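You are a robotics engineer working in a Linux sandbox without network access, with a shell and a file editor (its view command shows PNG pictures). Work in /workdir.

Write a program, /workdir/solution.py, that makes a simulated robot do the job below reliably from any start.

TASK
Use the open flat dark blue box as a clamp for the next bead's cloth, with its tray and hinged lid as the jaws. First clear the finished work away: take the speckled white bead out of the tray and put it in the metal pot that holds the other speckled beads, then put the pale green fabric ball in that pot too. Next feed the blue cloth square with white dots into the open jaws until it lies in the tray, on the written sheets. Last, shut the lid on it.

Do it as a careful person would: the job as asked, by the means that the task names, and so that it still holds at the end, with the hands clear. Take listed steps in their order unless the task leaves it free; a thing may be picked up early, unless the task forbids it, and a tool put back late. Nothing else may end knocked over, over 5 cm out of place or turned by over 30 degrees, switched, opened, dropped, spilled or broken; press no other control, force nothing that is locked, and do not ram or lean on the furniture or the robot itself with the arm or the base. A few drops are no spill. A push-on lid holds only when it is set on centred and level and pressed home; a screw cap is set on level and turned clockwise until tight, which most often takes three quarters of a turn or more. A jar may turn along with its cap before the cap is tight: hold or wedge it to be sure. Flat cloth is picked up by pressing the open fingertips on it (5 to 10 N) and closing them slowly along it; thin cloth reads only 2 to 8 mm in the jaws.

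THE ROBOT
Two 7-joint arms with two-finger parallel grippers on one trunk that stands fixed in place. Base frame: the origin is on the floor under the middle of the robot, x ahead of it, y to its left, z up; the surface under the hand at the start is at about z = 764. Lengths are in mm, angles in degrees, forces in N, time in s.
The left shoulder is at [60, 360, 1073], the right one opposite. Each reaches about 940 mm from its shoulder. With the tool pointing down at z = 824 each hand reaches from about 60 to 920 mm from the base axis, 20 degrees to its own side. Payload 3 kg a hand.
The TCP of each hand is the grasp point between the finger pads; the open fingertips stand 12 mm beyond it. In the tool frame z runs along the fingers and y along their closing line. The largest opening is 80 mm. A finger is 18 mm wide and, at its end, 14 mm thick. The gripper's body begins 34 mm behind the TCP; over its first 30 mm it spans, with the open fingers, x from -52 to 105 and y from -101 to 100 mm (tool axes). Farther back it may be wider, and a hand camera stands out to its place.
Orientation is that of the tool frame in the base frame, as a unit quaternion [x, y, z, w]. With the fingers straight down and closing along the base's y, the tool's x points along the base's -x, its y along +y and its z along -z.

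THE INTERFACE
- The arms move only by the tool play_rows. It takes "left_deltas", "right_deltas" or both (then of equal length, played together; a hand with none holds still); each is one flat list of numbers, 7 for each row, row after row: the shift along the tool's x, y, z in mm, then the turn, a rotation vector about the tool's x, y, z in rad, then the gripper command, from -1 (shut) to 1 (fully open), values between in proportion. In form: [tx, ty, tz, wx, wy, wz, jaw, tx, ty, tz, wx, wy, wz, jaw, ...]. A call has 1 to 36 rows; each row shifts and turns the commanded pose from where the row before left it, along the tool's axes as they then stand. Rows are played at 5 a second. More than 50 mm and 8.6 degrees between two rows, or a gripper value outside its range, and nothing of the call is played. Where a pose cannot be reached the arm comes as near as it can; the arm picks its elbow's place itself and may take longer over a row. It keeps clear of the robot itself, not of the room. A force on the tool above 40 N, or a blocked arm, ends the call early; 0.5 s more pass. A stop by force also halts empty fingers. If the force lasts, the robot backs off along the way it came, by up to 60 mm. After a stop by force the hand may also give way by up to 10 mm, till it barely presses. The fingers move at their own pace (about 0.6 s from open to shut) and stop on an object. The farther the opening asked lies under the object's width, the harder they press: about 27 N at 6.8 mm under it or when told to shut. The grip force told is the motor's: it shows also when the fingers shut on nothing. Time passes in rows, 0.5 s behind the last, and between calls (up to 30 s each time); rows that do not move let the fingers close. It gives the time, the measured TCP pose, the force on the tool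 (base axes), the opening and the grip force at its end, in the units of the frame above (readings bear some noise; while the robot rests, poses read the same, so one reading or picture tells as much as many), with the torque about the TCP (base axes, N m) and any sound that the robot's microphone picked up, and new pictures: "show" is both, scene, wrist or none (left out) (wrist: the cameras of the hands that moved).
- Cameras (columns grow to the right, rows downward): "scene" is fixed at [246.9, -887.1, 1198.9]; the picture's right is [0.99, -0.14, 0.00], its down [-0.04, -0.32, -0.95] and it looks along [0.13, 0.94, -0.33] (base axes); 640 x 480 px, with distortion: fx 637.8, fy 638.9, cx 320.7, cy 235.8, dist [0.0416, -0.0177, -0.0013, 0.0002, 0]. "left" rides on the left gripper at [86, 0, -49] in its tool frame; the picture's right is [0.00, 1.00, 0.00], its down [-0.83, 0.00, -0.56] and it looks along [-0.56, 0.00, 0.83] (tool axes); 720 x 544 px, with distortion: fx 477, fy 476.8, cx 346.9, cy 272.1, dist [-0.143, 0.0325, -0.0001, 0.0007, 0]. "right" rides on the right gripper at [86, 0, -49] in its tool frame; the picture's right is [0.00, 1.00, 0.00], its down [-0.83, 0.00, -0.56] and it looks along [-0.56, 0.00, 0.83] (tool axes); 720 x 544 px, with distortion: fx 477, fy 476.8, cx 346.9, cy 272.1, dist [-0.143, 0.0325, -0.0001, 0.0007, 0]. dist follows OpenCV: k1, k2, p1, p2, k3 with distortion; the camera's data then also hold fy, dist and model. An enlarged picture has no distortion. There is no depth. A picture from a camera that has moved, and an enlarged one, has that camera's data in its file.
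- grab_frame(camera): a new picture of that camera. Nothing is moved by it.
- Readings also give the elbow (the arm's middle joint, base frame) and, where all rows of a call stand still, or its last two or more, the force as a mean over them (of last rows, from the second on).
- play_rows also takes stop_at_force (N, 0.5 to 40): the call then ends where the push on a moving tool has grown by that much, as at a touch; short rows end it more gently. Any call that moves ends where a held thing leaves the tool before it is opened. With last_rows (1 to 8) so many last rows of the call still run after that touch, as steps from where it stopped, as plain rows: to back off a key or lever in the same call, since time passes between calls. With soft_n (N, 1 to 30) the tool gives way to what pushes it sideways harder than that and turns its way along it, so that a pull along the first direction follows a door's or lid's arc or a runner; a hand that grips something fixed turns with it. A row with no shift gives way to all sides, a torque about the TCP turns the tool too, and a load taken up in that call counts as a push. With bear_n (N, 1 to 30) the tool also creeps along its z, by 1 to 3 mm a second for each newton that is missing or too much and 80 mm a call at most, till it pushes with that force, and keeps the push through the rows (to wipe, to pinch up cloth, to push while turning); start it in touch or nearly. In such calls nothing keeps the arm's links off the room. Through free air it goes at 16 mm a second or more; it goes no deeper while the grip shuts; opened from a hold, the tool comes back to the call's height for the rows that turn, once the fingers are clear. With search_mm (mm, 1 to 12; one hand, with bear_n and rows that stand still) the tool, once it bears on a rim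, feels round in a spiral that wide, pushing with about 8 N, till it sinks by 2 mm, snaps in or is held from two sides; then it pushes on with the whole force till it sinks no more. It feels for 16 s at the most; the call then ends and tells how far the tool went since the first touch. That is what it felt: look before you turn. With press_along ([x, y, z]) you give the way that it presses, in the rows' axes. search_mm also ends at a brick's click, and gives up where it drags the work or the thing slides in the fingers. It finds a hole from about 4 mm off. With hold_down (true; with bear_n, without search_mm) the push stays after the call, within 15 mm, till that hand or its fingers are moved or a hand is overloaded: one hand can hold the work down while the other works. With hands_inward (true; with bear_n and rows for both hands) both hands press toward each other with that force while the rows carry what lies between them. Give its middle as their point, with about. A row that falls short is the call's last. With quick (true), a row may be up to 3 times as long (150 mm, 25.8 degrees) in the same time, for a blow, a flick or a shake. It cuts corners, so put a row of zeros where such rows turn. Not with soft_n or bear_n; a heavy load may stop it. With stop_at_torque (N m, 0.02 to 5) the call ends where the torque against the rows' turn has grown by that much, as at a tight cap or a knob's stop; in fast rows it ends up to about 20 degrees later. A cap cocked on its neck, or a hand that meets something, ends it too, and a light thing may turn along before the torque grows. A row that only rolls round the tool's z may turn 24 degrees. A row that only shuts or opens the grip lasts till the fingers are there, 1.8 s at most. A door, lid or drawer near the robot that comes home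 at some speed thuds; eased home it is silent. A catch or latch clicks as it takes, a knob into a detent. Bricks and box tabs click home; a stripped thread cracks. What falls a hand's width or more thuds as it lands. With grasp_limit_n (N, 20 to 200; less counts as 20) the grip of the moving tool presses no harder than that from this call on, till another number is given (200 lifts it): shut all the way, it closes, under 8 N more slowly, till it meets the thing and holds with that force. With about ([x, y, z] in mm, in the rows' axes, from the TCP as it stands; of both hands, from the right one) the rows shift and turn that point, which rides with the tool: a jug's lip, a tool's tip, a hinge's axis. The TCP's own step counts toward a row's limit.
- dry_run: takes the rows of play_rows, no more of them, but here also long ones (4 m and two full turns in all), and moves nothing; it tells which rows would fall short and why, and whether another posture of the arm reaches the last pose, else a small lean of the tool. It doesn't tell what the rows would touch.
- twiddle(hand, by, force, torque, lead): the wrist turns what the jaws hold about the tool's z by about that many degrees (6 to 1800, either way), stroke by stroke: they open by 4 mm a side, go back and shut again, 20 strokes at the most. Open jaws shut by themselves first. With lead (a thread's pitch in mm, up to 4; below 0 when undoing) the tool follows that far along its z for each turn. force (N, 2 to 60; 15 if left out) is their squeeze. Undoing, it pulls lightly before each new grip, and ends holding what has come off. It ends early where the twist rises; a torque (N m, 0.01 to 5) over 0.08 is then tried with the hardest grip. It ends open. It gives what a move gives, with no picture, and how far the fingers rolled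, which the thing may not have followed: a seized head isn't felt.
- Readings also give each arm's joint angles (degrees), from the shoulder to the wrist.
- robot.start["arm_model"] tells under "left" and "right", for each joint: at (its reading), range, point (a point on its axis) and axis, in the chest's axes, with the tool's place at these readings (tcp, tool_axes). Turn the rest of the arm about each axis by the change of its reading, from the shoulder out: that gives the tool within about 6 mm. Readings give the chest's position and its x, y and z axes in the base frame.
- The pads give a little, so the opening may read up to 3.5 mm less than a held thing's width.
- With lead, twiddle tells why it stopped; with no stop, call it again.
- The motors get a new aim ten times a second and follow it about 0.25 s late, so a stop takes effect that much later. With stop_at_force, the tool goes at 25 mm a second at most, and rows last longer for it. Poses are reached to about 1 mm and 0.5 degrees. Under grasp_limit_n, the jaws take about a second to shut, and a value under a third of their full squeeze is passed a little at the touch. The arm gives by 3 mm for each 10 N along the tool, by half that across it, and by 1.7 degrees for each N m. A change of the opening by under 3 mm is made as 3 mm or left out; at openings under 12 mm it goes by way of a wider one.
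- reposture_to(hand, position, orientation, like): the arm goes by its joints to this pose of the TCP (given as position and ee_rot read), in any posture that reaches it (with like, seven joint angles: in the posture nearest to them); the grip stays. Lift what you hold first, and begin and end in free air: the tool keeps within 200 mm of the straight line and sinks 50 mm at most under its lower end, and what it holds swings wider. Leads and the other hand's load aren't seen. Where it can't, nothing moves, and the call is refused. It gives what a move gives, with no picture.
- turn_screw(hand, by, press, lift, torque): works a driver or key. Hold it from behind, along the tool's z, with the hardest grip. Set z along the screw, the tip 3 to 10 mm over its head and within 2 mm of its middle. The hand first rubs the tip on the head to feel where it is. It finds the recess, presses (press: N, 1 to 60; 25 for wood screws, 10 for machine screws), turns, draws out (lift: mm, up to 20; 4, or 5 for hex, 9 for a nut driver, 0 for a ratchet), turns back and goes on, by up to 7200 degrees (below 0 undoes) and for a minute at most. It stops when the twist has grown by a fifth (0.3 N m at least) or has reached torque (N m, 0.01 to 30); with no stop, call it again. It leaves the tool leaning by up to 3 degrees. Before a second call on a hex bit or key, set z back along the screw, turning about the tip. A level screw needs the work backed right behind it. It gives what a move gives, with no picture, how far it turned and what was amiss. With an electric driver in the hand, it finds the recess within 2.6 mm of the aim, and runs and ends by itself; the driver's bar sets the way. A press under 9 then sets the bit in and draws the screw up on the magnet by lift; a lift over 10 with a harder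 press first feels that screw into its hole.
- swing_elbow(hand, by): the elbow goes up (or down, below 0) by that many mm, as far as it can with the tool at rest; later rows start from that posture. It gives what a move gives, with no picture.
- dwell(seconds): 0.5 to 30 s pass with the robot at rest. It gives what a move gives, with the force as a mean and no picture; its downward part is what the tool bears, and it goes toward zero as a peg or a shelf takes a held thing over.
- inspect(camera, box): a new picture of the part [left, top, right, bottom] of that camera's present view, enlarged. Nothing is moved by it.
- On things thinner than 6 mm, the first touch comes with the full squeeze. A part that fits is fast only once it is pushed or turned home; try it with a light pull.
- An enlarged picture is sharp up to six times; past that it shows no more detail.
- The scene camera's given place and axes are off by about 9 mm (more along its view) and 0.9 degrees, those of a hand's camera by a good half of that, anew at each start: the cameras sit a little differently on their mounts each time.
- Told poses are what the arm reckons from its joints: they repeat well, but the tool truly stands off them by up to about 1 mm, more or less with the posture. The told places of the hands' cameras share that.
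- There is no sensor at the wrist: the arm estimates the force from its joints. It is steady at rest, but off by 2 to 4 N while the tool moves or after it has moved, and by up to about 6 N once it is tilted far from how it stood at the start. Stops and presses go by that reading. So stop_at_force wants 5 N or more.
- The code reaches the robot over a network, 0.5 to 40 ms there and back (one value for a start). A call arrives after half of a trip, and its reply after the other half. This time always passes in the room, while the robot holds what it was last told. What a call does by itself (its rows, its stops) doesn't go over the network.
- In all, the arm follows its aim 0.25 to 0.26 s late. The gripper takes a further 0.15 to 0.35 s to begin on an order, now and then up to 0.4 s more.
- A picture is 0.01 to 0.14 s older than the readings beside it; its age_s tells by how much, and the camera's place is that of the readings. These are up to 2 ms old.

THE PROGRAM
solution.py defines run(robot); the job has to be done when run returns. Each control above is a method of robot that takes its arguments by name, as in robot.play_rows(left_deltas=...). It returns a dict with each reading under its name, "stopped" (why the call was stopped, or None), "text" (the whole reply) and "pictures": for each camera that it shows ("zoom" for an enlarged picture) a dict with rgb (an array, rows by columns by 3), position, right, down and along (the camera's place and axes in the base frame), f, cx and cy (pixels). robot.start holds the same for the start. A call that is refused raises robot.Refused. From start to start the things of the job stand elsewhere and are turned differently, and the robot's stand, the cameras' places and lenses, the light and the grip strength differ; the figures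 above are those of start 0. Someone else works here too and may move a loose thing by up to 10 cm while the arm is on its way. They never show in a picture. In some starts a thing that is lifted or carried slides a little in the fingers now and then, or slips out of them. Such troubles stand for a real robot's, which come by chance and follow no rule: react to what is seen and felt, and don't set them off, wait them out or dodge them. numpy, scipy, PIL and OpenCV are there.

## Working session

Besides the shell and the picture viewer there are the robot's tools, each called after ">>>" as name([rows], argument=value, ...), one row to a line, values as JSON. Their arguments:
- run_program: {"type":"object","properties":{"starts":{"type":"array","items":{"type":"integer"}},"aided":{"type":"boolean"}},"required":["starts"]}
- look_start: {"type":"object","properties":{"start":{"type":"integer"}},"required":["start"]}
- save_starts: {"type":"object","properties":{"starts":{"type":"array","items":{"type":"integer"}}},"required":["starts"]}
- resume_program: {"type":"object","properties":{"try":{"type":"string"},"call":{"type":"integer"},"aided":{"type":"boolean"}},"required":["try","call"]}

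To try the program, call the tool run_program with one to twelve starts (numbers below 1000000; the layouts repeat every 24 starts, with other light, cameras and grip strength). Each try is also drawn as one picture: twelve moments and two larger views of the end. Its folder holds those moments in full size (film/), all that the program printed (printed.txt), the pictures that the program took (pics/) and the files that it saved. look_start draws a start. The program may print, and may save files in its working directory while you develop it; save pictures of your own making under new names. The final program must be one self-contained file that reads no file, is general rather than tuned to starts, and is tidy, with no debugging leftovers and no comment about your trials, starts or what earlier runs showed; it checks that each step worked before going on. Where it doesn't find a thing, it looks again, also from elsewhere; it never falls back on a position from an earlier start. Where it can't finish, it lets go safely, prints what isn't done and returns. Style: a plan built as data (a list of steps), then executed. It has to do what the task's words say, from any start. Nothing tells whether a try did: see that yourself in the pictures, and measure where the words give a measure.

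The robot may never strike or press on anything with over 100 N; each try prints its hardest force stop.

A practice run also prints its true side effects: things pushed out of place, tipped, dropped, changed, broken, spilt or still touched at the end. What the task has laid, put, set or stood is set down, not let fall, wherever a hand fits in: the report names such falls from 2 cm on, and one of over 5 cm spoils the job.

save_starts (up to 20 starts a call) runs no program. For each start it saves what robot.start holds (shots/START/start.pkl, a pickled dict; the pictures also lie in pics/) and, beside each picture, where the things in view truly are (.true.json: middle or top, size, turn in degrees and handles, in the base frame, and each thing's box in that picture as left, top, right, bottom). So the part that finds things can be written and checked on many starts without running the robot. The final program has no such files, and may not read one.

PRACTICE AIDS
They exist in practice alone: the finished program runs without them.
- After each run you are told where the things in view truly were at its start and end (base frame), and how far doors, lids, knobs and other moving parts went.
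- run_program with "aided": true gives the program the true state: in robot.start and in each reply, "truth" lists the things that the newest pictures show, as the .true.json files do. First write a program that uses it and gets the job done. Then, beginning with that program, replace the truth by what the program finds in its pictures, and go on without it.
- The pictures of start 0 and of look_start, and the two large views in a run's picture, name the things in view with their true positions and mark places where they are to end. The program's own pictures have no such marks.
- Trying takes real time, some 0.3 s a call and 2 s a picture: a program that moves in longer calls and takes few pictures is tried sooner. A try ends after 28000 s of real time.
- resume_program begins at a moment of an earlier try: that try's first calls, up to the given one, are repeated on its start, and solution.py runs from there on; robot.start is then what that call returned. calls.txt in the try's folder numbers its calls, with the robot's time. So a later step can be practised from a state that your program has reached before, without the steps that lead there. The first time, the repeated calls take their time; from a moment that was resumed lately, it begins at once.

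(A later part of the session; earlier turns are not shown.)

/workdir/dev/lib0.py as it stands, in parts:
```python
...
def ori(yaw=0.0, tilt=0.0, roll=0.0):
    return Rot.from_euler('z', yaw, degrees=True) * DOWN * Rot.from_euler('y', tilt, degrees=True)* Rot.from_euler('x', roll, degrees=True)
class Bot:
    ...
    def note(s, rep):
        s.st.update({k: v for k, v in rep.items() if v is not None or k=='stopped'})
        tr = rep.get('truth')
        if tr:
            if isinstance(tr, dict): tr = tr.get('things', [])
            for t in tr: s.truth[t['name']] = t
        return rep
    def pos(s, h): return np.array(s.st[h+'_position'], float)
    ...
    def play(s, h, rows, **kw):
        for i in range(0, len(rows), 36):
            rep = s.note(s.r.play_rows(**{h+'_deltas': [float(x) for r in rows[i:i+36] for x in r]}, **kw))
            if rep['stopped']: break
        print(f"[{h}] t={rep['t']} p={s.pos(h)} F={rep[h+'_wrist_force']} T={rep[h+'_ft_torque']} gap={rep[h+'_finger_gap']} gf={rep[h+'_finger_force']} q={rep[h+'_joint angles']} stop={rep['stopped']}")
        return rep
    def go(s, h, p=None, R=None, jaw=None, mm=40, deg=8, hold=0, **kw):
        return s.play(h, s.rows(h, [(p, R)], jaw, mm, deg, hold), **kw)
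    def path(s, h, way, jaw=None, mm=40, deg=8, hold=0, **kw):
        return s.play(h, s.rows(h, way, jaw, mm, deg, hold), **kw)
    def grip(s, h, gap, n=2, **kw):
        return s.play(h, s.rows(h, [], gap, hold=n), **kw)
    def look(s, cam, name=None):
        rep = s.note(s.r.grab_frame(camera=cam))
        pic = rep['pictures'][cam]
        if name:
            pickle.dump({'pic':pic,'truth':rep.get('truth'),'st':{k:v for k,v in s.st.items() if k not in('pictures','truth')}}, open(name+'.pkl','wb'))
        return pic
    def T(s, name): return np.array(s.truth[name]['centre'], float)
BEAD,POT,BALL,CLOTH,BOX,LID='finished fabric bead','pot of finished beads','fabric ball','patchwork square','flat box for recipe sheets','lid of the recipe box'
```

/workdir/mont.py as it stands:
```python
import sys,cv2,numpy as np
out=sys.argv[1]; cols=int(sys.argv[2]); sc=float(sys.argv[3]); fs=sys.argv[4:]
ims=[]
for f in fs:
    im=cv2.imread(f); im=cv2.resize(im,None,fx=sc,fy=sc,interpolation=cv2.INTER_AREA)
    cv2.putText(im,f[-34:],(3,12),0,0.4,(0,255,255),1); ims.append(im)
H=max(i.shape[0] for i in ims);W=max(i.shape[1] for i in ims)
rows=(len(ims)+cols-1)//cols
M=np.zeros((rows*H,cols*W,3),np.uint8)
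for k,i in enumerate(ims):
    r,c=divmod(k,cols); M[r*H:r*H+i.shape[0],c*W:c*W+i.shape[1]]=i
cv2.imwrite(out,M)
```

View /workdir/runs/002_start0/film.png

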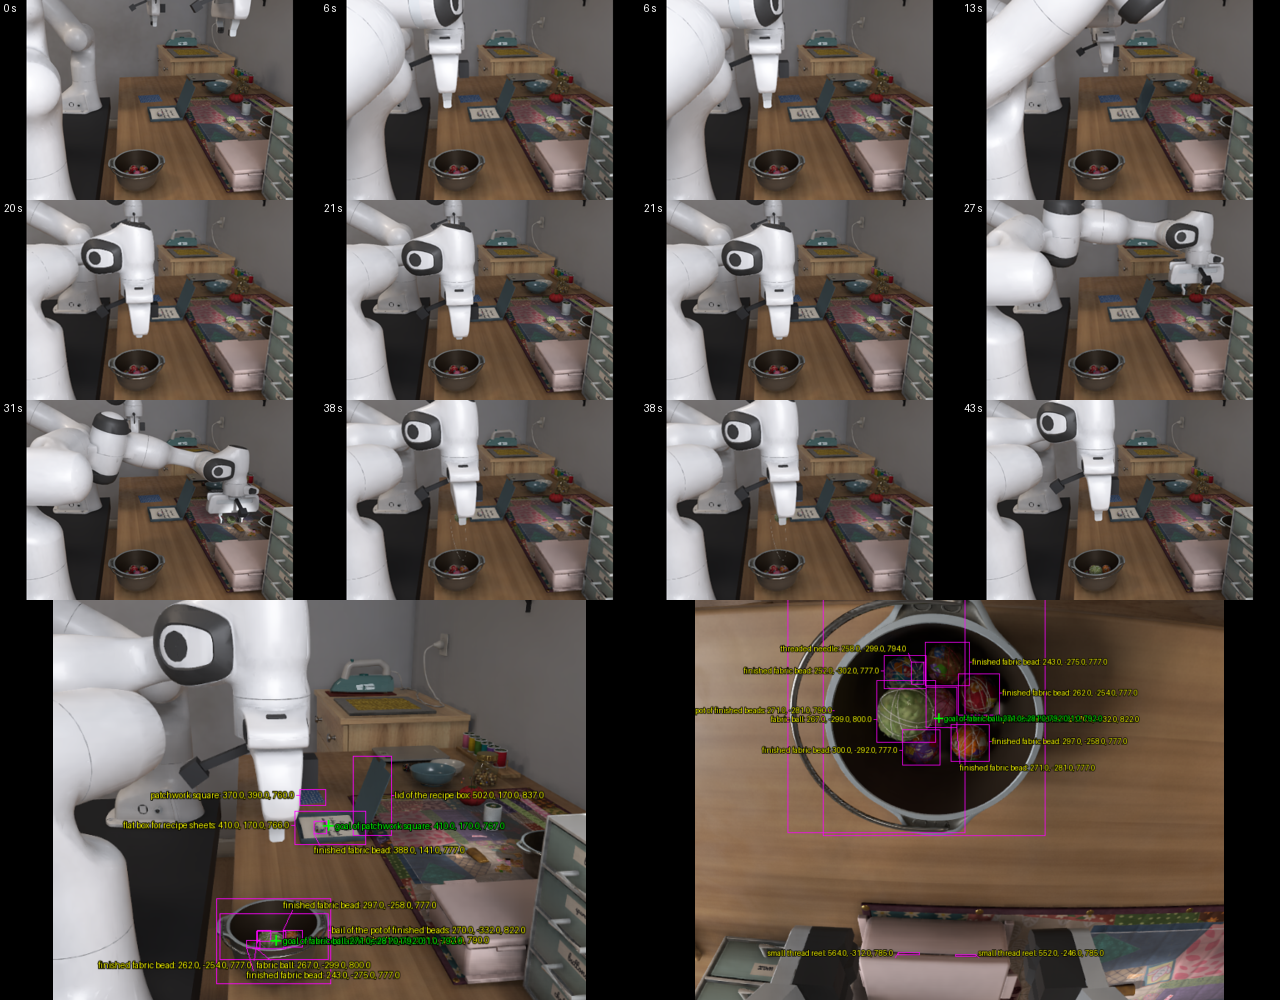

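```bash
cd /workdir; R=runs/002_start0/pics; python3 mont.py v/a.png 3 0.9 $R/002_right.png $R/007_left.png $R/009_right.png $R/032_right.png $R/034_right.png $R/036_right.png $R/040_right.png $R/045_right.png $R/048_right.png; python3 - <<'E'
import pickle
for n in ['ball2','ball4','ball5','ball6']:
    d=pickle.load(open(f'runs/002_start0/{n}.pkl','rb'))
    print(n,[ (t['name'],t['centre'],t.get('size'),t.get('yaw'),t.get('tilt'),t.get('foot_top_z')) for t in d['truth'] if 'needle' in t['name'] or 'ball' in t['name'] or 'thread' in t['name']])
E
```

```text
ball2 [('fabric ball', [655.0, 31.0, 781.0], [34.0, 36.0, 30.0], -90.0, 0, [766.0, 796.0]), ('threaded needle', [654.0, 22.0, 787.0], [44.0, 1.0, 1.0], 83.0, 5, [785.0, 789.0])]
ball4 [('fabric ball', [655.0, 31.0, 781.0], [34.0, 36.0, 30.0], -90.0, 0, [766.0, 796.0]), ('threaded needle', [654.0, 22.0, 787.0], [44.0, 1.0, 1.0], 83.0, 5, [785.0, 789.0])]
ball5 [('fabric ball', [654.0, 31.0, 937.0], [34.0, 36.0, 30.0], -93.0, 0, [922.0, 953.0]), ('threaded needle', [653.0, 23.0, 944.0], [44.0, 1.0, 1.0], 80.0, 5, [941.0, 946.0])]
ball6 [('fabric ball', [287.0, -269.0, 931.0], [34.0, 36.0, 30.0], 180.0, 0, [916.0, 947.0]), ('threaded needle', [279.0, -268.0, 938.0], [44.0, 1.0, 1.0], -8.0, 5, [935.0, 940.0])]
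```

View /workdir/v/a.png

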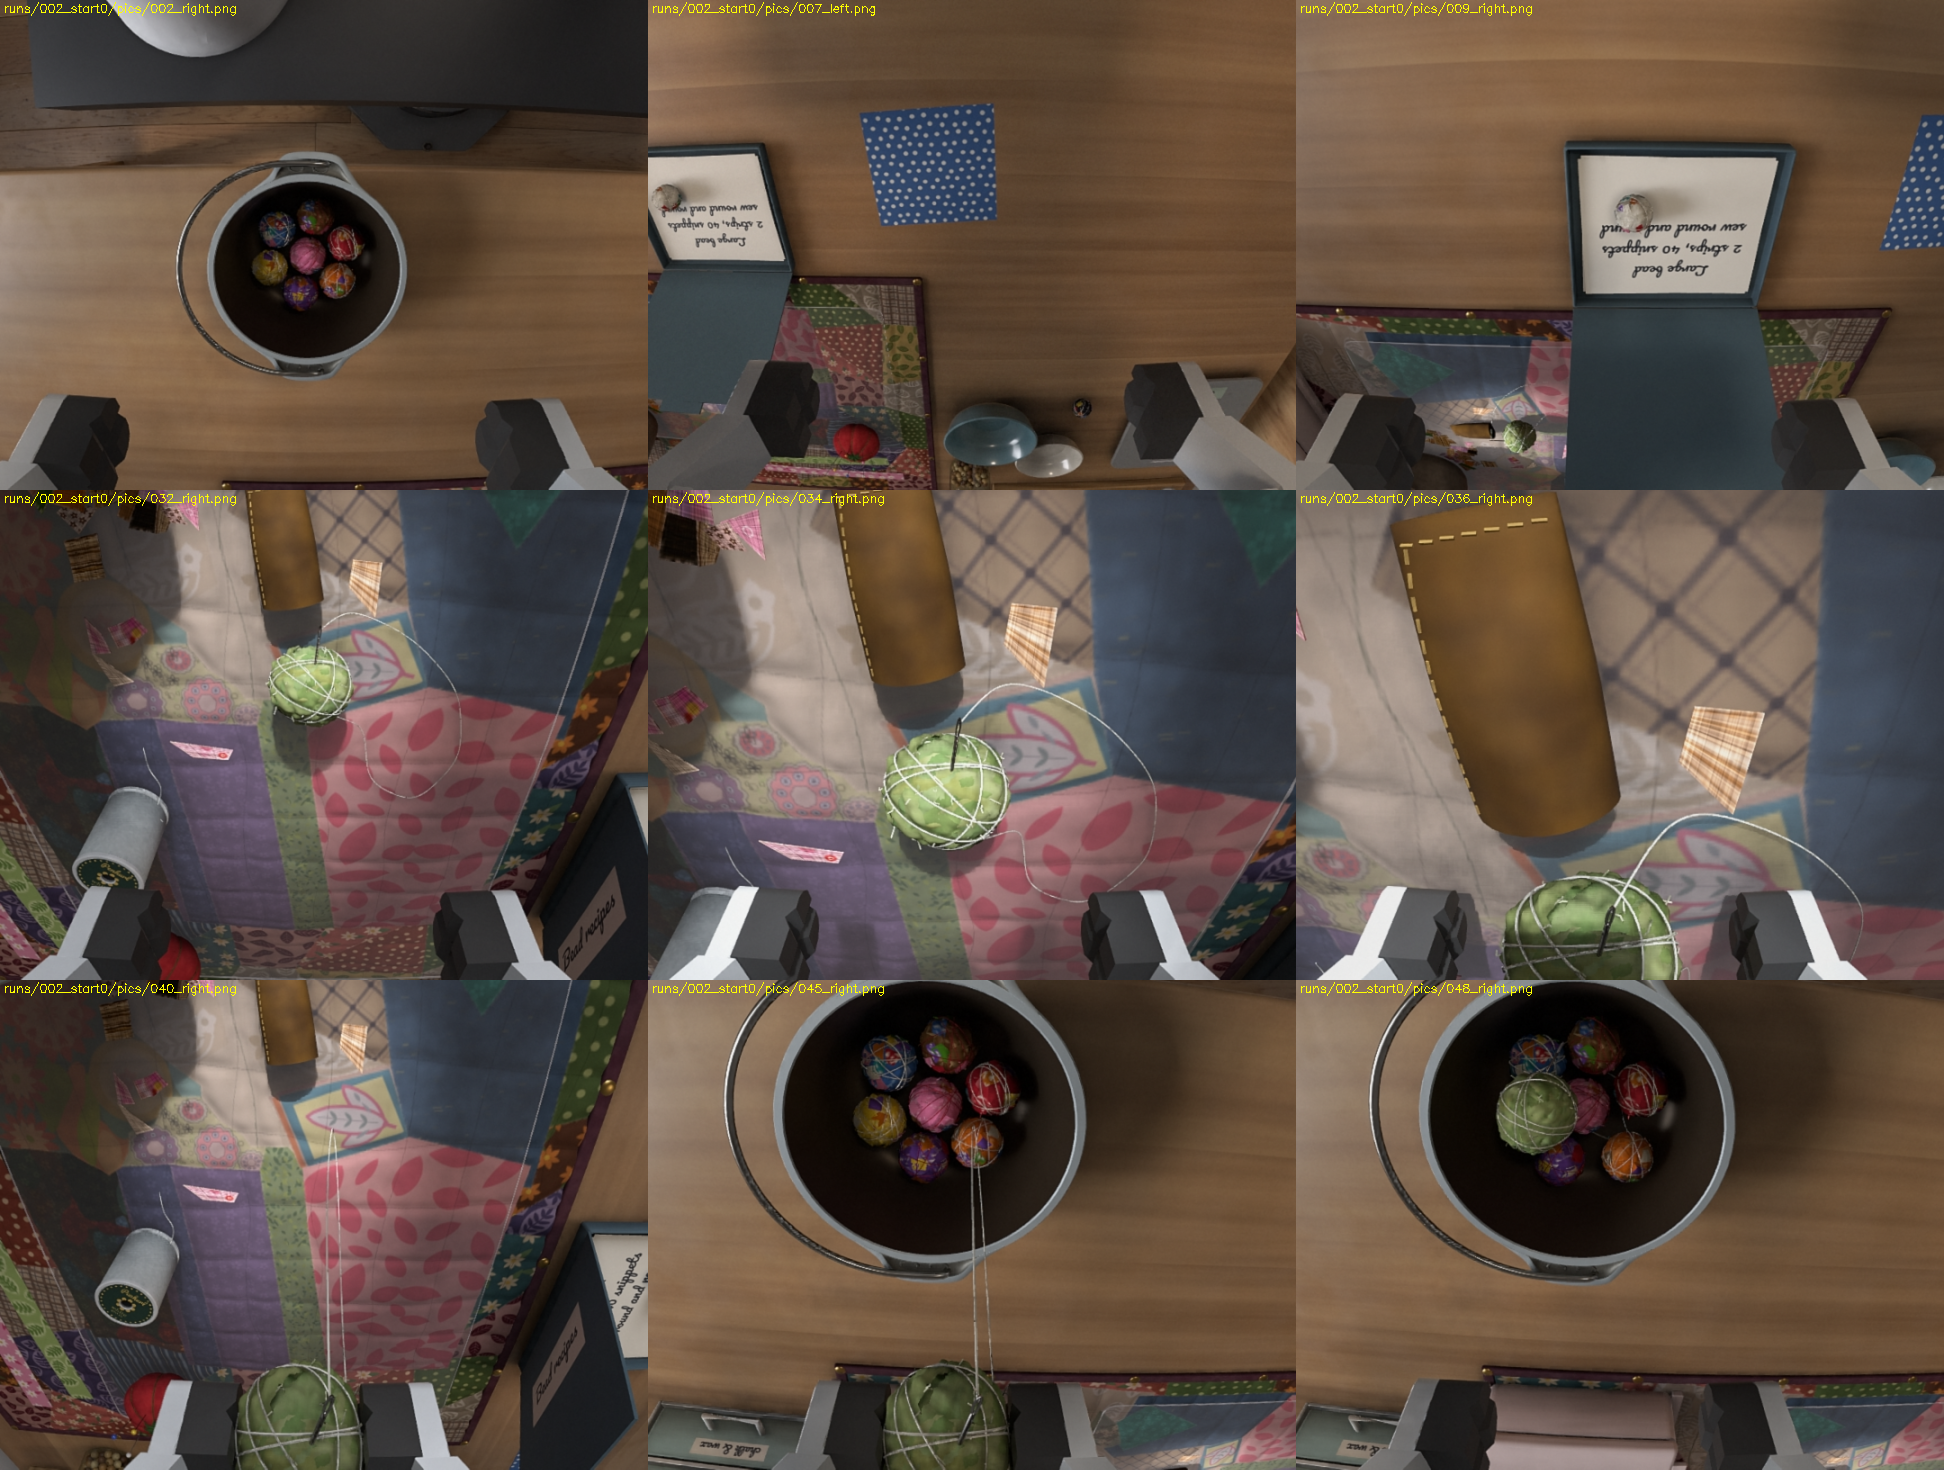

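```bash
cd /workdir; cat >> dev/lib0.py <<'E'
SH={'left':np.array([60.,360,1073]),'right':np.array([60.,-360,1073])}
def radial(h,p): return np.degrees(np.arctan2(p[1]-SH[h][1],p[0]-SH[h][0]))
def lean(h,p,lo=238,hi=690):
    r=np.hypot(*(np.array(p[:2])-SH[h][:2]))
    for a in sorted(np.arange(-30,36,1.0),key=abs):
        t=np.radians(a)
        d=np.hypot(r+207*np.sin(t)-88*np.cos(t), p[2]+207*np.cos(t)+88*np.sin(t)-1073)
        if lo<=d<=hi: return a
    return None
def lori(h,p,yaw=None,extra=0):
    az=radial(h,p); a=lean(h,p)+extra
    if yaw is None: yaw=az
    ax=np.array([-np.sin(np.radians(az)),np.cos(np.radians(az)),0])
    return Rot.from_rotvec(ax*np.radians(a))*ori(yaw)
E
cat > dev/t.py <<'E'
exec(open('dev/lib0.py').read())
print(ori(0,20).apply([0,0,1])*100)
for p in [(271,-281),(333,-426),(385,-292),(330,-231),(306,-409),(374,-109),(335,-367),(386,-252),(377,-335),(270,-420),(370,390),(320,390),(370,290),(270,390)]:
    print(p,[[lean(h,[*p,z]) for z in (775,800,860,940)] for h in ('right','left')])
print(lori('right',[271,-360,800]).apply([0,0,1])*100)
E
python3 dev/t.py
cat > dev/e2.py <<'E'
def run(robot):
    b = Bot(robot)
    bead, pot, ball, box = b.T(BEAD), b.T(POT), b.T(BALL), b.T(BOX)
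    h='right'
    def W(x,y,z,yaw=None): return ([x,y,z], lori(h,[x,y,z],yaw))
    b.go('left',[380,460,1050],ori())
    b.path(h, [W(bead[0]-60, bead[1]-30, 1000,30), W(bead[0], bead[1], 850,30)], jaw=50)
    b.look(h,'bead2')
    b.go(h, [bead[0], bead[1], 781], ori(30), mm=15, stop_at_force=8)
    b.look(h,'bead3')
    rep=b.grip(h,0,n=2,grasp_limit_n=20); print(rep['text'])
    b.go(h, [bead[0], bead[1], 900], None, mm=25)
    b.look(h,'bead4')
    R=lori(h,[pot[0],pot[1],860])
    b.go(h, [pot[0], pot[1], 900], R)
    b.look(h,'bead5')
    b.go(h, [pot[0], pot[1], 840])
    rep=b.go(h, [pot[0], pot[1], 780], mm=5, stop_at_force=5); print(rep['text'])
    b.look(h,'bead6'); b.look('scene')
    b.grip(h,34)
    b.go(h, [pot[0], pot[1], 900])
    b.look(h,'bead7')
    b.path(h, [([pot[0]+50, pot[1], 980], R),([ball[0]-100, ball[1]-60, 980], ori(30))])
    b.go(h, [ball[0], ball[1], 900], ori(90), jaw=60)
    b.go(h, [ball[0], ball[1], 830], ori(90))
    b.go(h, [ball[0], ball[1], 787], ori(90), mm=15, stop_at_force=8)
    b.look(h,'ball4');b.look('scene')
    rep=b.grip(h,0,n=2,grasp_limit_n=20); print(rep['text'])
    b.go(h, [ball[0], ball[1], 960], ori(90), mm=25)
    b.go(h, [pot[0], pot[1], 960], R)
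    b.go(h, [pot[0], pot[1], 850])
    rep=b.go(h, [pot[0], pot[1], 780], mm=5, stop_at_force=5); print(rep['text'])
    b.look(h,'ball6');b.look('scene')
    b.grip(h,44)
    b.go(h, [pot[0], pot[1], 900])
    b.look(h,'ball7')
    b.go(h, [450,-250, 1050], ori())
E
cat dev/lib0.py dev/e2.py > solution.py
```

```text
[-34.2   0.  -94. ]
(271, -281) [[np.float64(24.0), np.float64(26.0), np.float64(27.0), np.float64(22.0)], [np.float64(0.0), np.float64(0.0), np.float64(0.0), np.float64(0.0)]]
(333, -426) [[np.float64(9.0), np.float64(11.0), np.float64(13.0), np.float64(9.0)], [np.float64(-21.0), np.float64(-19.0), np.float64(-17.0), np.float64(-17.0)]]
(385, -292) [[np.float64(0.0), np.float64(0.0), np.float64(0.0), np.float64(0.0)], [np.float64(0.0), np.float64(0.0), np.float64(0.0), np.float64(0.0)]]
(330, -231) [[np.float64(3.0), np.float64(6.0), np.float64(8.0), np.float64(4.0)], [np.float64(0.0), np.float64(0.0), np.float64(0.0), np.float64(0.0)]]
(306, -409) [[np.float64(17.0), np.float64(19.0), np.float64(20.0), np.float64(16.0)], [np.float64(-12.0), np.float64(-10.0), np.float64(-9.0), np.float64(-10.0)]]
(374, -109) [[np.float64(0.0), np.float64(0.0), np.float64(0.0), np.float64(0.0)], [np.float64(0.0), np.float64(0.0), np.float64(0.0), np.float64(0.0)]]
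(335, -367) [[np.float64(11.0), np.float64(13.0), np.float64(14.0), np.float64(10.0)], [np.float64(-2.0), np.float64(-1.0), np.float64(0.0), np.float64(-1.0)]]
(386, -252) [[np.float64(0.0), np.float64(0.0), np.float64(0.0), np.float64(0.0)], [np.float64(0.0), np.float64(0.0), np.float64(0.0), np.float64(0.0)]]
(377, -335) [[np.float64(0.0), np.float64(0.0), np.float64(3.0), np.float64(0.0)], [np.float64(0.0), np.float64(0.0), np.float64(0.0), np.float64(0.0)]]
(270, -420) [[np.float64(26.0), np.float64(27.0), np.float64(28.0), np.float64(24.0)], [np.float64(-12.0), np.float64(-11.0), np.float64(-9.0), np.float64(-10.0)]]
(370, 390) [[np.float64(-13.0), np.float64(-12.0), np.float64(-10.0), np.float64(-11.0)], [np.float64(0.0), np.float64(2.0), np.float64(4.0), np.float64(1.0)]]
(320, 390) [[np.float64(-7.0), np.float64(-6.0), np.float64(-5.0), np.float64(-6.0)], [np.float64(14.0), np.float64(16.0), np.float64(17.0), np.float64(13.0)]]
(370, 290) [[np.float64(0.0), np.float64(0.0), np.float64(0.0), np.float64(0.0)], [np.float64(0.0), np.float64(0.0), np.float64(3.0), np.float64(0.0)]]
(270, 390) [[np.float64(-3.0), np.float64(-2.0), np.float64(-1.0), np.float64(-2.0)], [np.float64(27.0), np.float64(29.0), np.float64(30.0), np.float64(25.0)]]
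[-48.5   0.  -87.5]
```

>>> run_program(starts=[0], aided=true)

```text
start 0: the program ran to its end; ended at 45 s after 34 calls; force stops 0; side effects: none; picture: runs/003_start0/film.png
truly, at the start (base frame, mm): finished fabric bead middle [388.0, 141.0, 777.0], turned -91.0 degrees; pot of finished beads middle [271.0, -281.0, 790.0], turned -91.0 degrees; fabric ball middle [655.0, 31.0, 781.0], turned -90.0 degrees; patchwork square middle [370.0, 390.0, 760.0], its own corners [[311.0, 441.0, 760.0], [319.0, 331.0, 760.0], [429.0, 339.0, 760.0], [421.0, 449.0, 760.0]], 100% lying open; flat box for recipe sheets middle [410.0, 170.0, 766.0], turned -90.0 degrees; lid of the recipe box middle [502.0, 170.0, 837.0], turned to 110.0 degrees (shut 0.0, open 110.0); sewing box lid middle [642.0, -281.0, 813.0], turned to -0.0 degrees (shut 0.0, open 93.0); bail of the small aluminium pot middle [775.0, -156.0, 828.0], turned to -0.0 degrees (shut 0.0, open 165.0); fabric scrap middle [680.0, -76.0, 766.0], its own corners [[677.0, -71.0, 766.0], [675.0, -81.0, 766.0], [682.0, -84.0, 766.0], [685.0, -70.0, 767.0]], 100% lying open; stray fabric scrap middle [634.0, -9.0, 766.0], its own corners [[628.0, 5.0, 766.0], [627.0, -17.0, 766.0], [639.0, -18.0, 766.0], [640.0, -7.0, 766.0]], 100% lying open; leather thimble middle [666.0, -25.0, 772.0], turned -82.0 degrees; fabric scrap middle [685.0, -81.0, 766.0], its own corners [[683.0, -77.0, 767.0], [681.0, -85.0, 766.0], [687.0, -86.0, 766.0], [689.0, -77.0, 766.0]], 100% lying open; fabric scrap middle [681.0, -69.0, 766.0], its own corners [[677.0, -68.0, 766.0], [677.0, -72.0, 766.0], [686.0, -69.0, 766.0], [682.0, -65.0, 766.0]], 100% lying open; fabric scrap middle [688.0, -64.0, 766.0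], its own corners [[685.0, -60.0, 766.0], [685.0, -69.0, 766.0], [690.0, -68.0, 766.0], [692.0, -59.0, 766.0]], 100% lying open; fabric scrap middle [698.0, -86.0, 766.0], its own corners [[692.0, -81.0, 766.0], [699.0, -90.0, 766.0], [702.0, -91.0, 766.0], [700.0, -83.0, 766.0]], 100% lying open; fabric scrap middle [695.0, -74.0, 766.0], its own corners [[686.0, -69.0, 767.0], [684.0, -78.0, 766.0], [703.0, -79.0, 766.0], [709.0, -70.0, 766.0]], 100% lying open
truly, at the end (base frame, mm): finished fabric bead middle [292.0, -274.0, 791.0], turned -56.0 degrees; pot of finished beads middle [273.0, -280.0, 790.0], turned -91.0 degrees; fabric ball middle [255.0, -285.0, 799.0], turned -163.0 degrees; patchwork square middle [370.0, 390.0, 760.0], its own corners [[311.0, 441.0, 760.0], [319.0, 331.0, 760.0], [429.0, 339.0, 760.0], [421.0, 449.0, 760.0]], 100% lying open; flat box for recipe sheets middle [410.0, 170.0, 766.0], turned -90.0 degrees; lid of the recipe box middle [502.0, 170.0, 837.0], turned to 110.0 degrees (shut 0.0, open 110.0); wound bobbin middle [649.0, -415.0, 943.0], turned -90.0 degrees; bail of the pot of finished beads middle [272.0, -331.0, 822.0], turned to -0.0 degrees (shut 0.0, open 165.0); sewing box lid middle [642.0, -281.0, 813.0], turned to -0.0 degrees (shut 0.0, open 93.0); empty bobbin middle [651.0, -457.0, 943.0], turned -90.0 degrees; finished fabric bead middle [296.0, -254.0, 777.0], turned -170.0 degrees; finished fabric bead middle [272.0, -280.0, 777.0], turned 169.0 degrees; top drawer of the notions chest middle [682.0, -460.0, 945.0], slid to 0.0 (shut 0.0, open 140.0); sewing box middle [642.0, -281.0, 785.0], turned -91.0 degrees; small thread reel middle [620.0, -510.0, 898.0], turned -10.0 degrees; second drawer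 of the notions chest middle [682.0, -460.0, 889.0], slid to 0.0 (shut 0.0, open 140.0)
truly, parts that move: lid of the recipe box turns from 0 (shut) to 110 (open) degrees: 110 at the start, 110 to 110 on the way, 110 at the end; sewing box lid turns from 0 (shut) to 93 (open) degrees: -0 at the start, -0 to -0 on the way, -0 at the end; bail of the small aluminium pot turns from 0 (shut) to 165 (open) degrees: -0 at the start, -0 to -0 on the way, -0 at the end; bail of the pot of finished beads turns from 0 (shut) to 165 (open) degrees: -0 at the start, -0 to -0 on the way, -0 at the end; top drawer of the notions chest slides from 0 (shut) to 140 (open) mm: 0 at the start, 0 to 0 on the way, 0 at the end; second drawer of the notions chest slides from 0 (shut) to 140 (open) mm: 0 at the start, 0 to 0 on the way, 0 at the end
 -0.24, 0.11]
right_finger_gap: 25.3
right_finger_force: 14.5
right_joint angles: [19.7, 52.2, 16.8, 84.6, -18.6, 45.8, -46.6]
right_elbow: [332.0, -237.2, 1204.1]
right joints allow a turn about the tool's z of: [190.0, -180.0]
chest position: [-0.0, 0.1, 1073.2]
chest axes: [[1.0, 0.0, 0.0], [0.0, 1.0, 0.0], [0.0, 0.0, 1.0]]
[right] t=32.3 p=[655.4  30.4 959.7] F=[0.4, -1.5, -0.8] T=[0.23, 0.01, -0.03] gap=24.6 gf=14.5 q=[17.2, 36.8, 20.8, 84.3, -14.0, 61.5, -49.1] stop=None
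[right] t=36.2 p=[ 270.8 -279.7  960.8] F=[0.3, -0.7, -0.4] T=[0.1, -0.01, -0.01] gap=24.6 gf=14.7 q=[8.4, -32.6, 13.2, 164.5, 6.1, 74.7, -5.4] stop=None
[right] t=37.3 p=[ 270.5 -280.2  851. ] F=[-0.9, -0.2, -2.0] T=[0.48, 0.1, -0.03] gap=24.6 gf=13.8 q=[6.7, -11.8, 15.5, 169.0, 4.5, 49.4, -2.9] stop=None
[right] t=39.8 p=[ 271.4 -281.4  812.5] F=[-1.5, -1.5, 0.7] T=[0.43, -0.02, 0.06] gap=24.4 gf=14.3 q=[5.3, -1.8, 15.4, 168.5, 0.9, 40.3, -0.5] stop=stopped in row 10 (right hand): the force on the tool changed by as much as was asked; the commanded pose now lies on the row's line, as far along as the tool got
t: 39.8
left_position: [379.5, 459.9, 1050.2]
left_ee_rot: [0.0, 1.0, 0.0, 0.0]
left_wrist_force: [0.3, -0.1, -0.4]
left_ft_torque: [-0.05, 0.07, -0.1]
left_finger_gap: 80.1
left_finger_force: 0.0
left_joint angles: [-4.5, -38.6, -12.3, 157.0, -8.7, 61.2, -10.0]
left_elbow: [-75.1, 367.0, 1370.1]
right_position: [271.4, -281.4, 812.5]
right_ee_rot: [-0.171, 0.957, -0.042, -0.23]
right_wrist_force: [-1.5, -1.5, 0.7]
right_ft_torque: [0.43, -0.02, 0.06]
right_finger_gap: 24.4
right_finger_force: 14.3
right_joint angles: [5.3, -1.8, 15.4, 168.5, 0.9, 40.3, -0.5]
right_elbow: [127.0, -332.1, 1391.0]
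right joints allow a turn about the tool's z of: [120.0, -200.0]
chest position: [-0.2, 0.1, 1073.2]
chest axes: [[1.0, 0.0, 0.0002], [0.0, 1.0, 0.0], [-0.0002, 0.0, 1.0]]
stopped in row 10 (right hand): the force on the tool changed by as much as was asked; the commanded pose now lies on the row's line, as far along as the tool got
[right] t=41.9 p=[ 271.6 -281.3  812.5] F=[-1.3, -1.3, 0.0] T=[0.42, -0.03, 0.07] gap=43.6 gf=0.0 q=[5.3, -1.8, 15.4, 168.5, 0.9, 40.3, -0.5] stop=None
[right] t=43.0 p=[ 270.4 -281.   900.4] F=[-1.7, -1.7, -2.3] T=[0.54, -0.04, -0.12] gap=43.6 gf=0.0 q=[7.8, -23.0, 14.4, 168.2, 6.1, 61.2, -4.6] stop=None
[right] t=44.9 p=[ 451.1 -249.6 1048.9] F=[-0.8, -1.4, -0.6] T=[0.2, -0.14, -0.04] gap=43.6 gf=0.0 q=[1.8, -23.6, 13.3, 145.9, 6.6, 57.7, 10.2] stop=None
```

```bash
cd /workdir; grep -E '^\[|reach|short' runs/003_start0/printed.txt | cut -c1-220; cat runs/003_start0/calls.txt | tail -3; R=runs/003_start0/pics; ls $R | grep png | tr '\n' ' '; python3 mont.py v/a.png 3 0.85 $(ls $R/*.png | tail -n +4)
```

```text
[left] t=1.4 p=[ 379.6  459.9 1050.1] F=[0.7, -1.9, -1.0] T=[0.15, 0.0, 0.05] gap=80.1 gf=0.0 q=[-4.5, -38.5, -12.5, 156.9, -8.7, 61.2, -10.1] stop=None
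[right] t=4.8 p=[388.5 141.1 849.7] F=[-0.9, 0.3, 1.6] T=[-0.03, -0.13, 0.07] gap=49.9 gf=0.0 q=[39.7, 28.3, 17.3, 116.2, -13.5, 37.4, 35.8] stop=None
[right] t=8.1 p=[387.9 141.3 781.1] F=[0.5, -0.7, 3.1] T=[0.07, 0.02, 0.13] gap=49.9 gf=0.0 q=[42.1, 36.7, 14.2, 114.6, -16.9, 30.7, 38.1] stop=None
[right] t=10.1 p=[387.9 141.4 781.2] F=[0.3, -0.6, 2.8] T=[0.14, 0.09, 0.12] gap=19.1 gf=15.5 q=[42.2, 36.7, 14.1, 114.6, -16.8, 30.7, 38.6] stop=None
[right] t=11.6 p=[388.6 140.3 900.7] F=[0.1, 1.8, -0.3] T=[0.01, 0.04, -0.05] gap=18.9 gf=14.8 q=[38.6, 22.5, 18.8, 116.3, -10.6, 42.8, 34.4] stop=None
[right] t=14.3 p=[ 271.6 -280.9  898. ] F=[-0.1, 1.0, 0.2] T=[0.23, -0.02, 0.06] gap=18.9 gf=15.3 q=[14.6, -21.7, 6.5, 168.0, 2.8, 60.5, -2.9] stop=None
[right] t=15.3 p=[ 271.6 -281.5  840.4] F=[-1.7, 0.3, 0.5] T=[0.38, 0.01, 0.12] gap=18.9 gf=15.1 q=[13.9, -8.8, 7.0, 168.9, 1.6, 46.7, -1.9] stop=None
[right] t=17.6 p=[ 271.3 -281.3  804.7] F=[-1.8, -0.8, -0.3] T=[0.47, -0.05, 0.13] gap=18.9 gf=14.5 q=[13.4, 0.2, 7.0, 168.3, 0.0, 38.6, -0.8] stop=stopped in row 9 (right hand): the force on the tool changed by as much 
[right] t=18.8 p=[ 271.5 -281.3  804.9] F=[-1.6, -0.6, -1.3] T=[0.4, -0.01, 0.15] gap=34.1 gf=0.0 q=[13.4, 0.1, 7.0, 168.3, 0.0, 38.6, -0.8] stop=None
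[right] t=19.9 p=[ 270.7 -281.1  899.8] F=[-1.3, 0.0, -2.1] T=[0.23, -0.03, -0.13] gap=34.1 gf=0.0 q=[14.4, -22.4, 6.8, 168.3, 2.9, 60.8, -3.0] stop=None
[right] t=22.9 p=[556.7 -29.3 978.3] F=[-1.9, -1.8, 0.8] T=[0.2, -0.18, 0.05] gap=34.1 gf=0.0 q=[20.6, 14.6, 13.8, 114.0, -4.5, 52.3, 7.0] stop=None
[right] t=25.1 p=[655.1  31.5 900.4] F=[-0.9, -1.0, 2.0] T=[0.2, -0.16, 0.0] gap=60.1 gf=0.1 q=[17.8, 41.2, 19.7, 86.0, -15.9, 55.5, -48.2] stop=None
[right] t=26.0 p=[654.7  30.4 830.6] F=[-1.7, -0.5, 1.3] T=[0.06, 0.0, 0.16] gap=60.1 gf=0.1 q=[18.5, 47.5, 18.3, 86.2, -17.2, 49.0, -47.5] stop=None
[right] t=28.2 p=[654.7  31.5 786.5] F=[-0.6, 1.4, 2.4] T=[0.07, -0.26, 0.11] gap=60.1 gf=0.1 q=[19.7, 52.2, 16.8, 84.6, -18.6, 45.8, -46.6] stop=None
[right] t=30.4 p=[654.7  31.5 786.4] F=[-0.3, 1.3, 2.3] T=[0.08, -0.24, 0.11] gap=25.3 gf=14.5 q=[19.7, 52.2, 16.8, 84.6, -18.6, 45.8, -46.6] stop=None
[right] t=32.3 p=[655.4  30.4 959.7] F=[0.4, -1.5, -0.8] T=[0.23, 0.01, -0.03] gap=24.6 gf=14.5 q=[17.2, 36.8, 20.8, 84.3, -14.0, 61.5, -49.1] stop=None
[right] t=36.2 p=[ 270.8 -279.7  960.8] F=[0.3, -0.7, -0.4] T=[0.1, -0.01, -0.01] gap=24.6 gf=14.7 q=[8.4, -32.6, 13.2, 164.5, 6.1, 74.7, -5.4] stop=None
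[right] t=37.3 p=[ 270.5 -280.2  851. ] F=[-0.9, -0.2, -2.0] T=[0.48, 0.1, -0.03] gap=24.6 gf=13.8 q=[6.7, -11.8, 15.5, 169.0, 4.5, 49.4, -2.9] stop=None
[right] t=39.8 p=[ 271.4 -281.4  812.5] F=[-1.5, -1.5, 0.7] T=[0.43, -0.02, 0.06] gap=24.4 gf=14.3 q=[5.3, -1.8, 15.4, 168.5, 0.9, 40.3, -0.5] stop=stopped in row 10 (right hand): the force on the tool changed by as much
[right] t=41.9 p=[ 271.6 -281.3  812.5] F=[-1.3, -1.3, 0.0] T=[0.42, -0.03, 0.07] gap=43.6 gf=0.0 q=[5.3, -1.8, 15.4, 168.5, 0.9, 40.3, -0.5] stop=None
[right] t=43.0 p=[ 270.4 -281.   900.4] F=[-1.7, -1.7, -2.3] T=[0.54, -0.04, -0.12] gap=43.6 gf=0.0 q=[7.8, -23.0, 14.4, 168.2, 6.1, 61.2, -4.6] stop=None
[right] t=44.9 p=[ 451.1 -249.6 1048.9] F=[-0.8, -1.4, -0.6] T=[0.2, -0.14, -0.04] gap=43.6 gf=0.0 q=[1.8, -23.6, 13.3, 145.9, 6.6, 57.7, 10.2] stop=None
32 43.0 s play_rows
33 43.0 s grab_frame
34 44.9 s play_rows
000_left.png 000_right.png 000_scene.png 003_right.png 006_right.png 009_right.png 012_right.png 015_right.png 016_scene.png 019_right.png 026_right.png 027_scene.png 034_right.png 035_scene.png 038_right.png 
```

View /workdir/v/a.png

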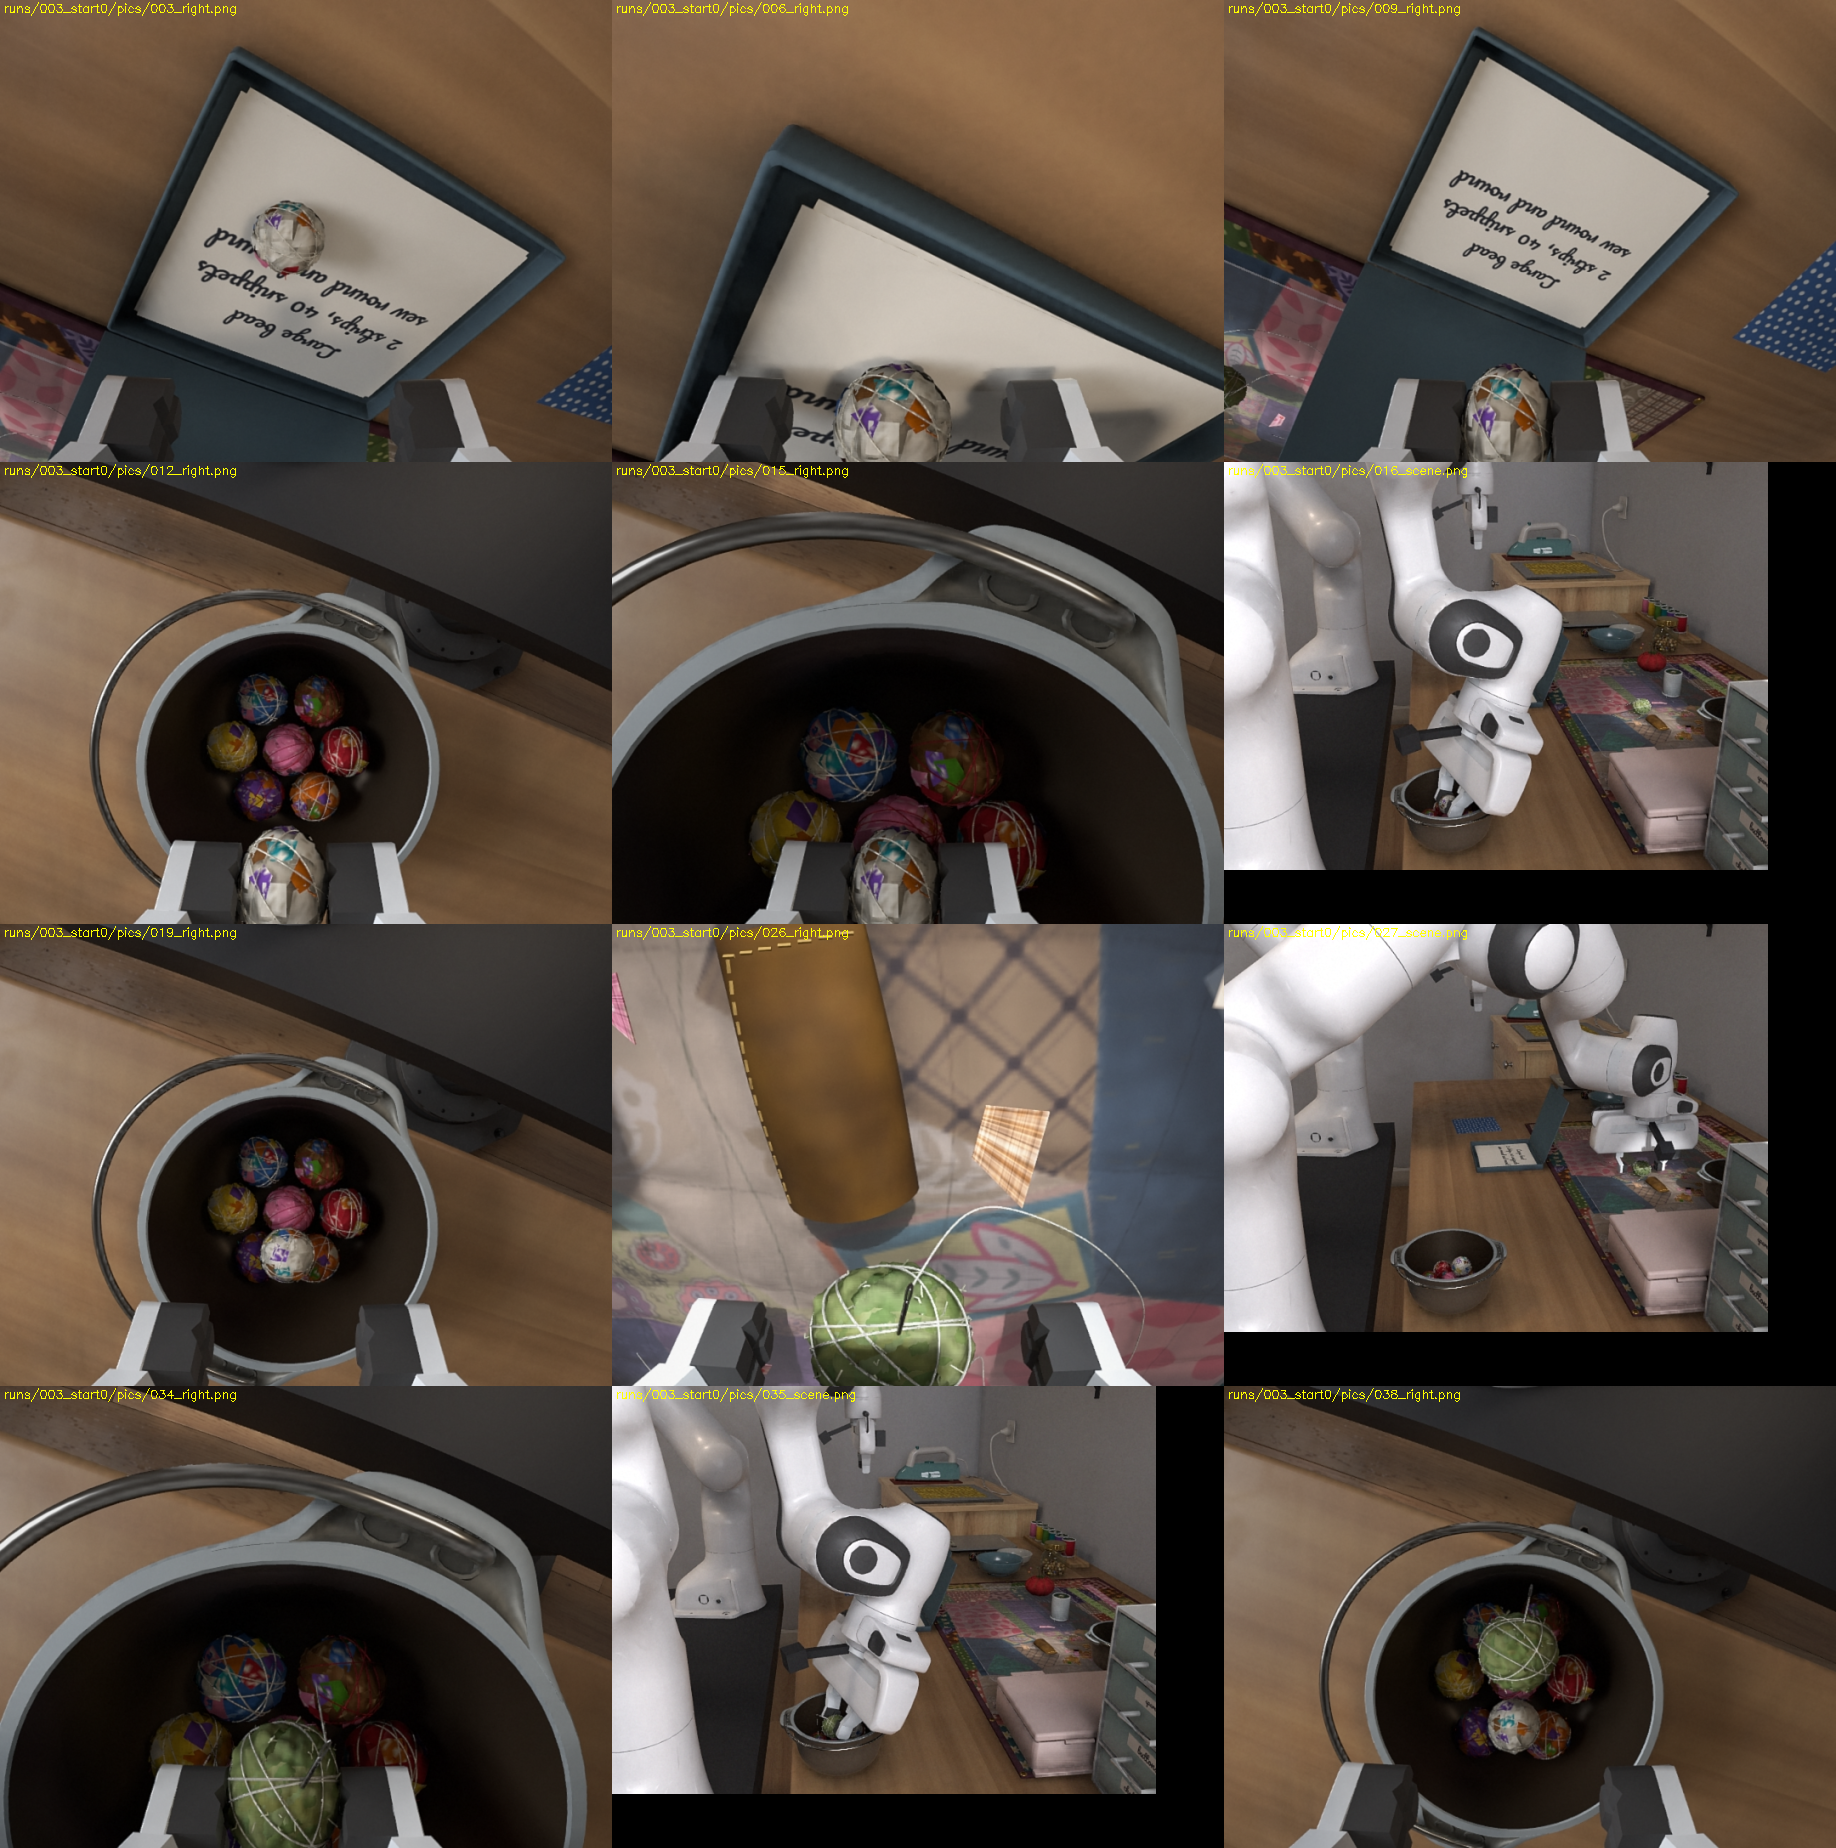

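```bash
cd /workdir; cat >> dev/lib0.py <<'E'
def cl(b):
    t=b.truth[CLOTH]; print('   CLOTH',t['centre'],t['own_corners'],'top',t['top_z'],'open',t['lies_open'])
def zoomscene(b,p,half=70):
    c=b.r.start['pictures'].get('scene') if 'scene' in b.r.start.get('pictures',{}) else None
    if c is None:
        if not hasattr(b,'sc'): b.sc=b.look('scene')
        c=b.sc
    d=np.array(p)-c['position']; u=c['cx']+c['f']*d@c['right']/(d@c['along']); v=c['cy']+c['f']*d@c['down']/(d@c['along'])
    u=np.clip(u,half,640-half); v=np.clip(v,half*.75,480-half*.75)
    return b.note(b.r.inspect(camera='scene',box=[int(u-half),int(v-half*.75),int(u+half),int(v+half*.75)]))
E
cat > dev/e3.py <<'E'
def run(robot):
    b = Bot(robot); h='left'
    b.go(h,[370,380,950],ori(),jaw=30)
    b.look(h); cl(b)
    c=b.T(CLOTH); box=np.array([410,170,766.])
    R=ori(4)
    b.go(h,[c[0],c[1],790],R)
    b.go(h,[c[0],c[1],765],R,mm=3,stop_at_force=5)
    rep=b.grip(h,30,n=4,bear_n=7); print(rep['text'])
    b.look(h); cl(b)
    rows=[[0,0,0,0,0,0,g/40-1] for g in (26,22,18,14,10,6,0,0,0)]
    rep=b.play(h,rows,bear_n=7); b.jaw[h]=0; print(rep['text'])
    b.look(h); cl(b); zoomscene(b,[390,300,780])
    p=b.pos(h)
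    b.go(h,p+[0,0,30],mm=8)
    b.look(h); cl(b); zoomscene(b,[390,300,780])
    b.go(h,p+[0,0,70],mm=8)
    b.look(h); cl(b); zoomscene(b,[390,300,780])
    b.go(h,[box[0],box[1],p[2]+70],ori(0),mm=15)
    b.look(h); cl(b); zoomscene(b,[410,170,780])
    b.go(h,[box[0],box[1],p[2]+10],ori(0),mm=8)
    b.go(h,[box[0],box[1],p[2]-3],ori(0),mm=3,stop_at_force=5)
    b.look(h); cl(b); zoomscene(b,[410,170,780])
    rows=[[0,0,0,0,0,0,g/40-1] for g in (6,12,18,24,30,34,34)]
    rep=b.play(h,rows); b.jaw[h]=34
    b.go(h,[box[0],box[1],800],mm=8)
    b.go(h,[box[0]-20,box[1],900])
    b.look(h); cl(b); zoomscene(b,[410,170,780])
E
cat dev/lib0.py dev/e3.py > solution.py
```

```text
(no output)
```

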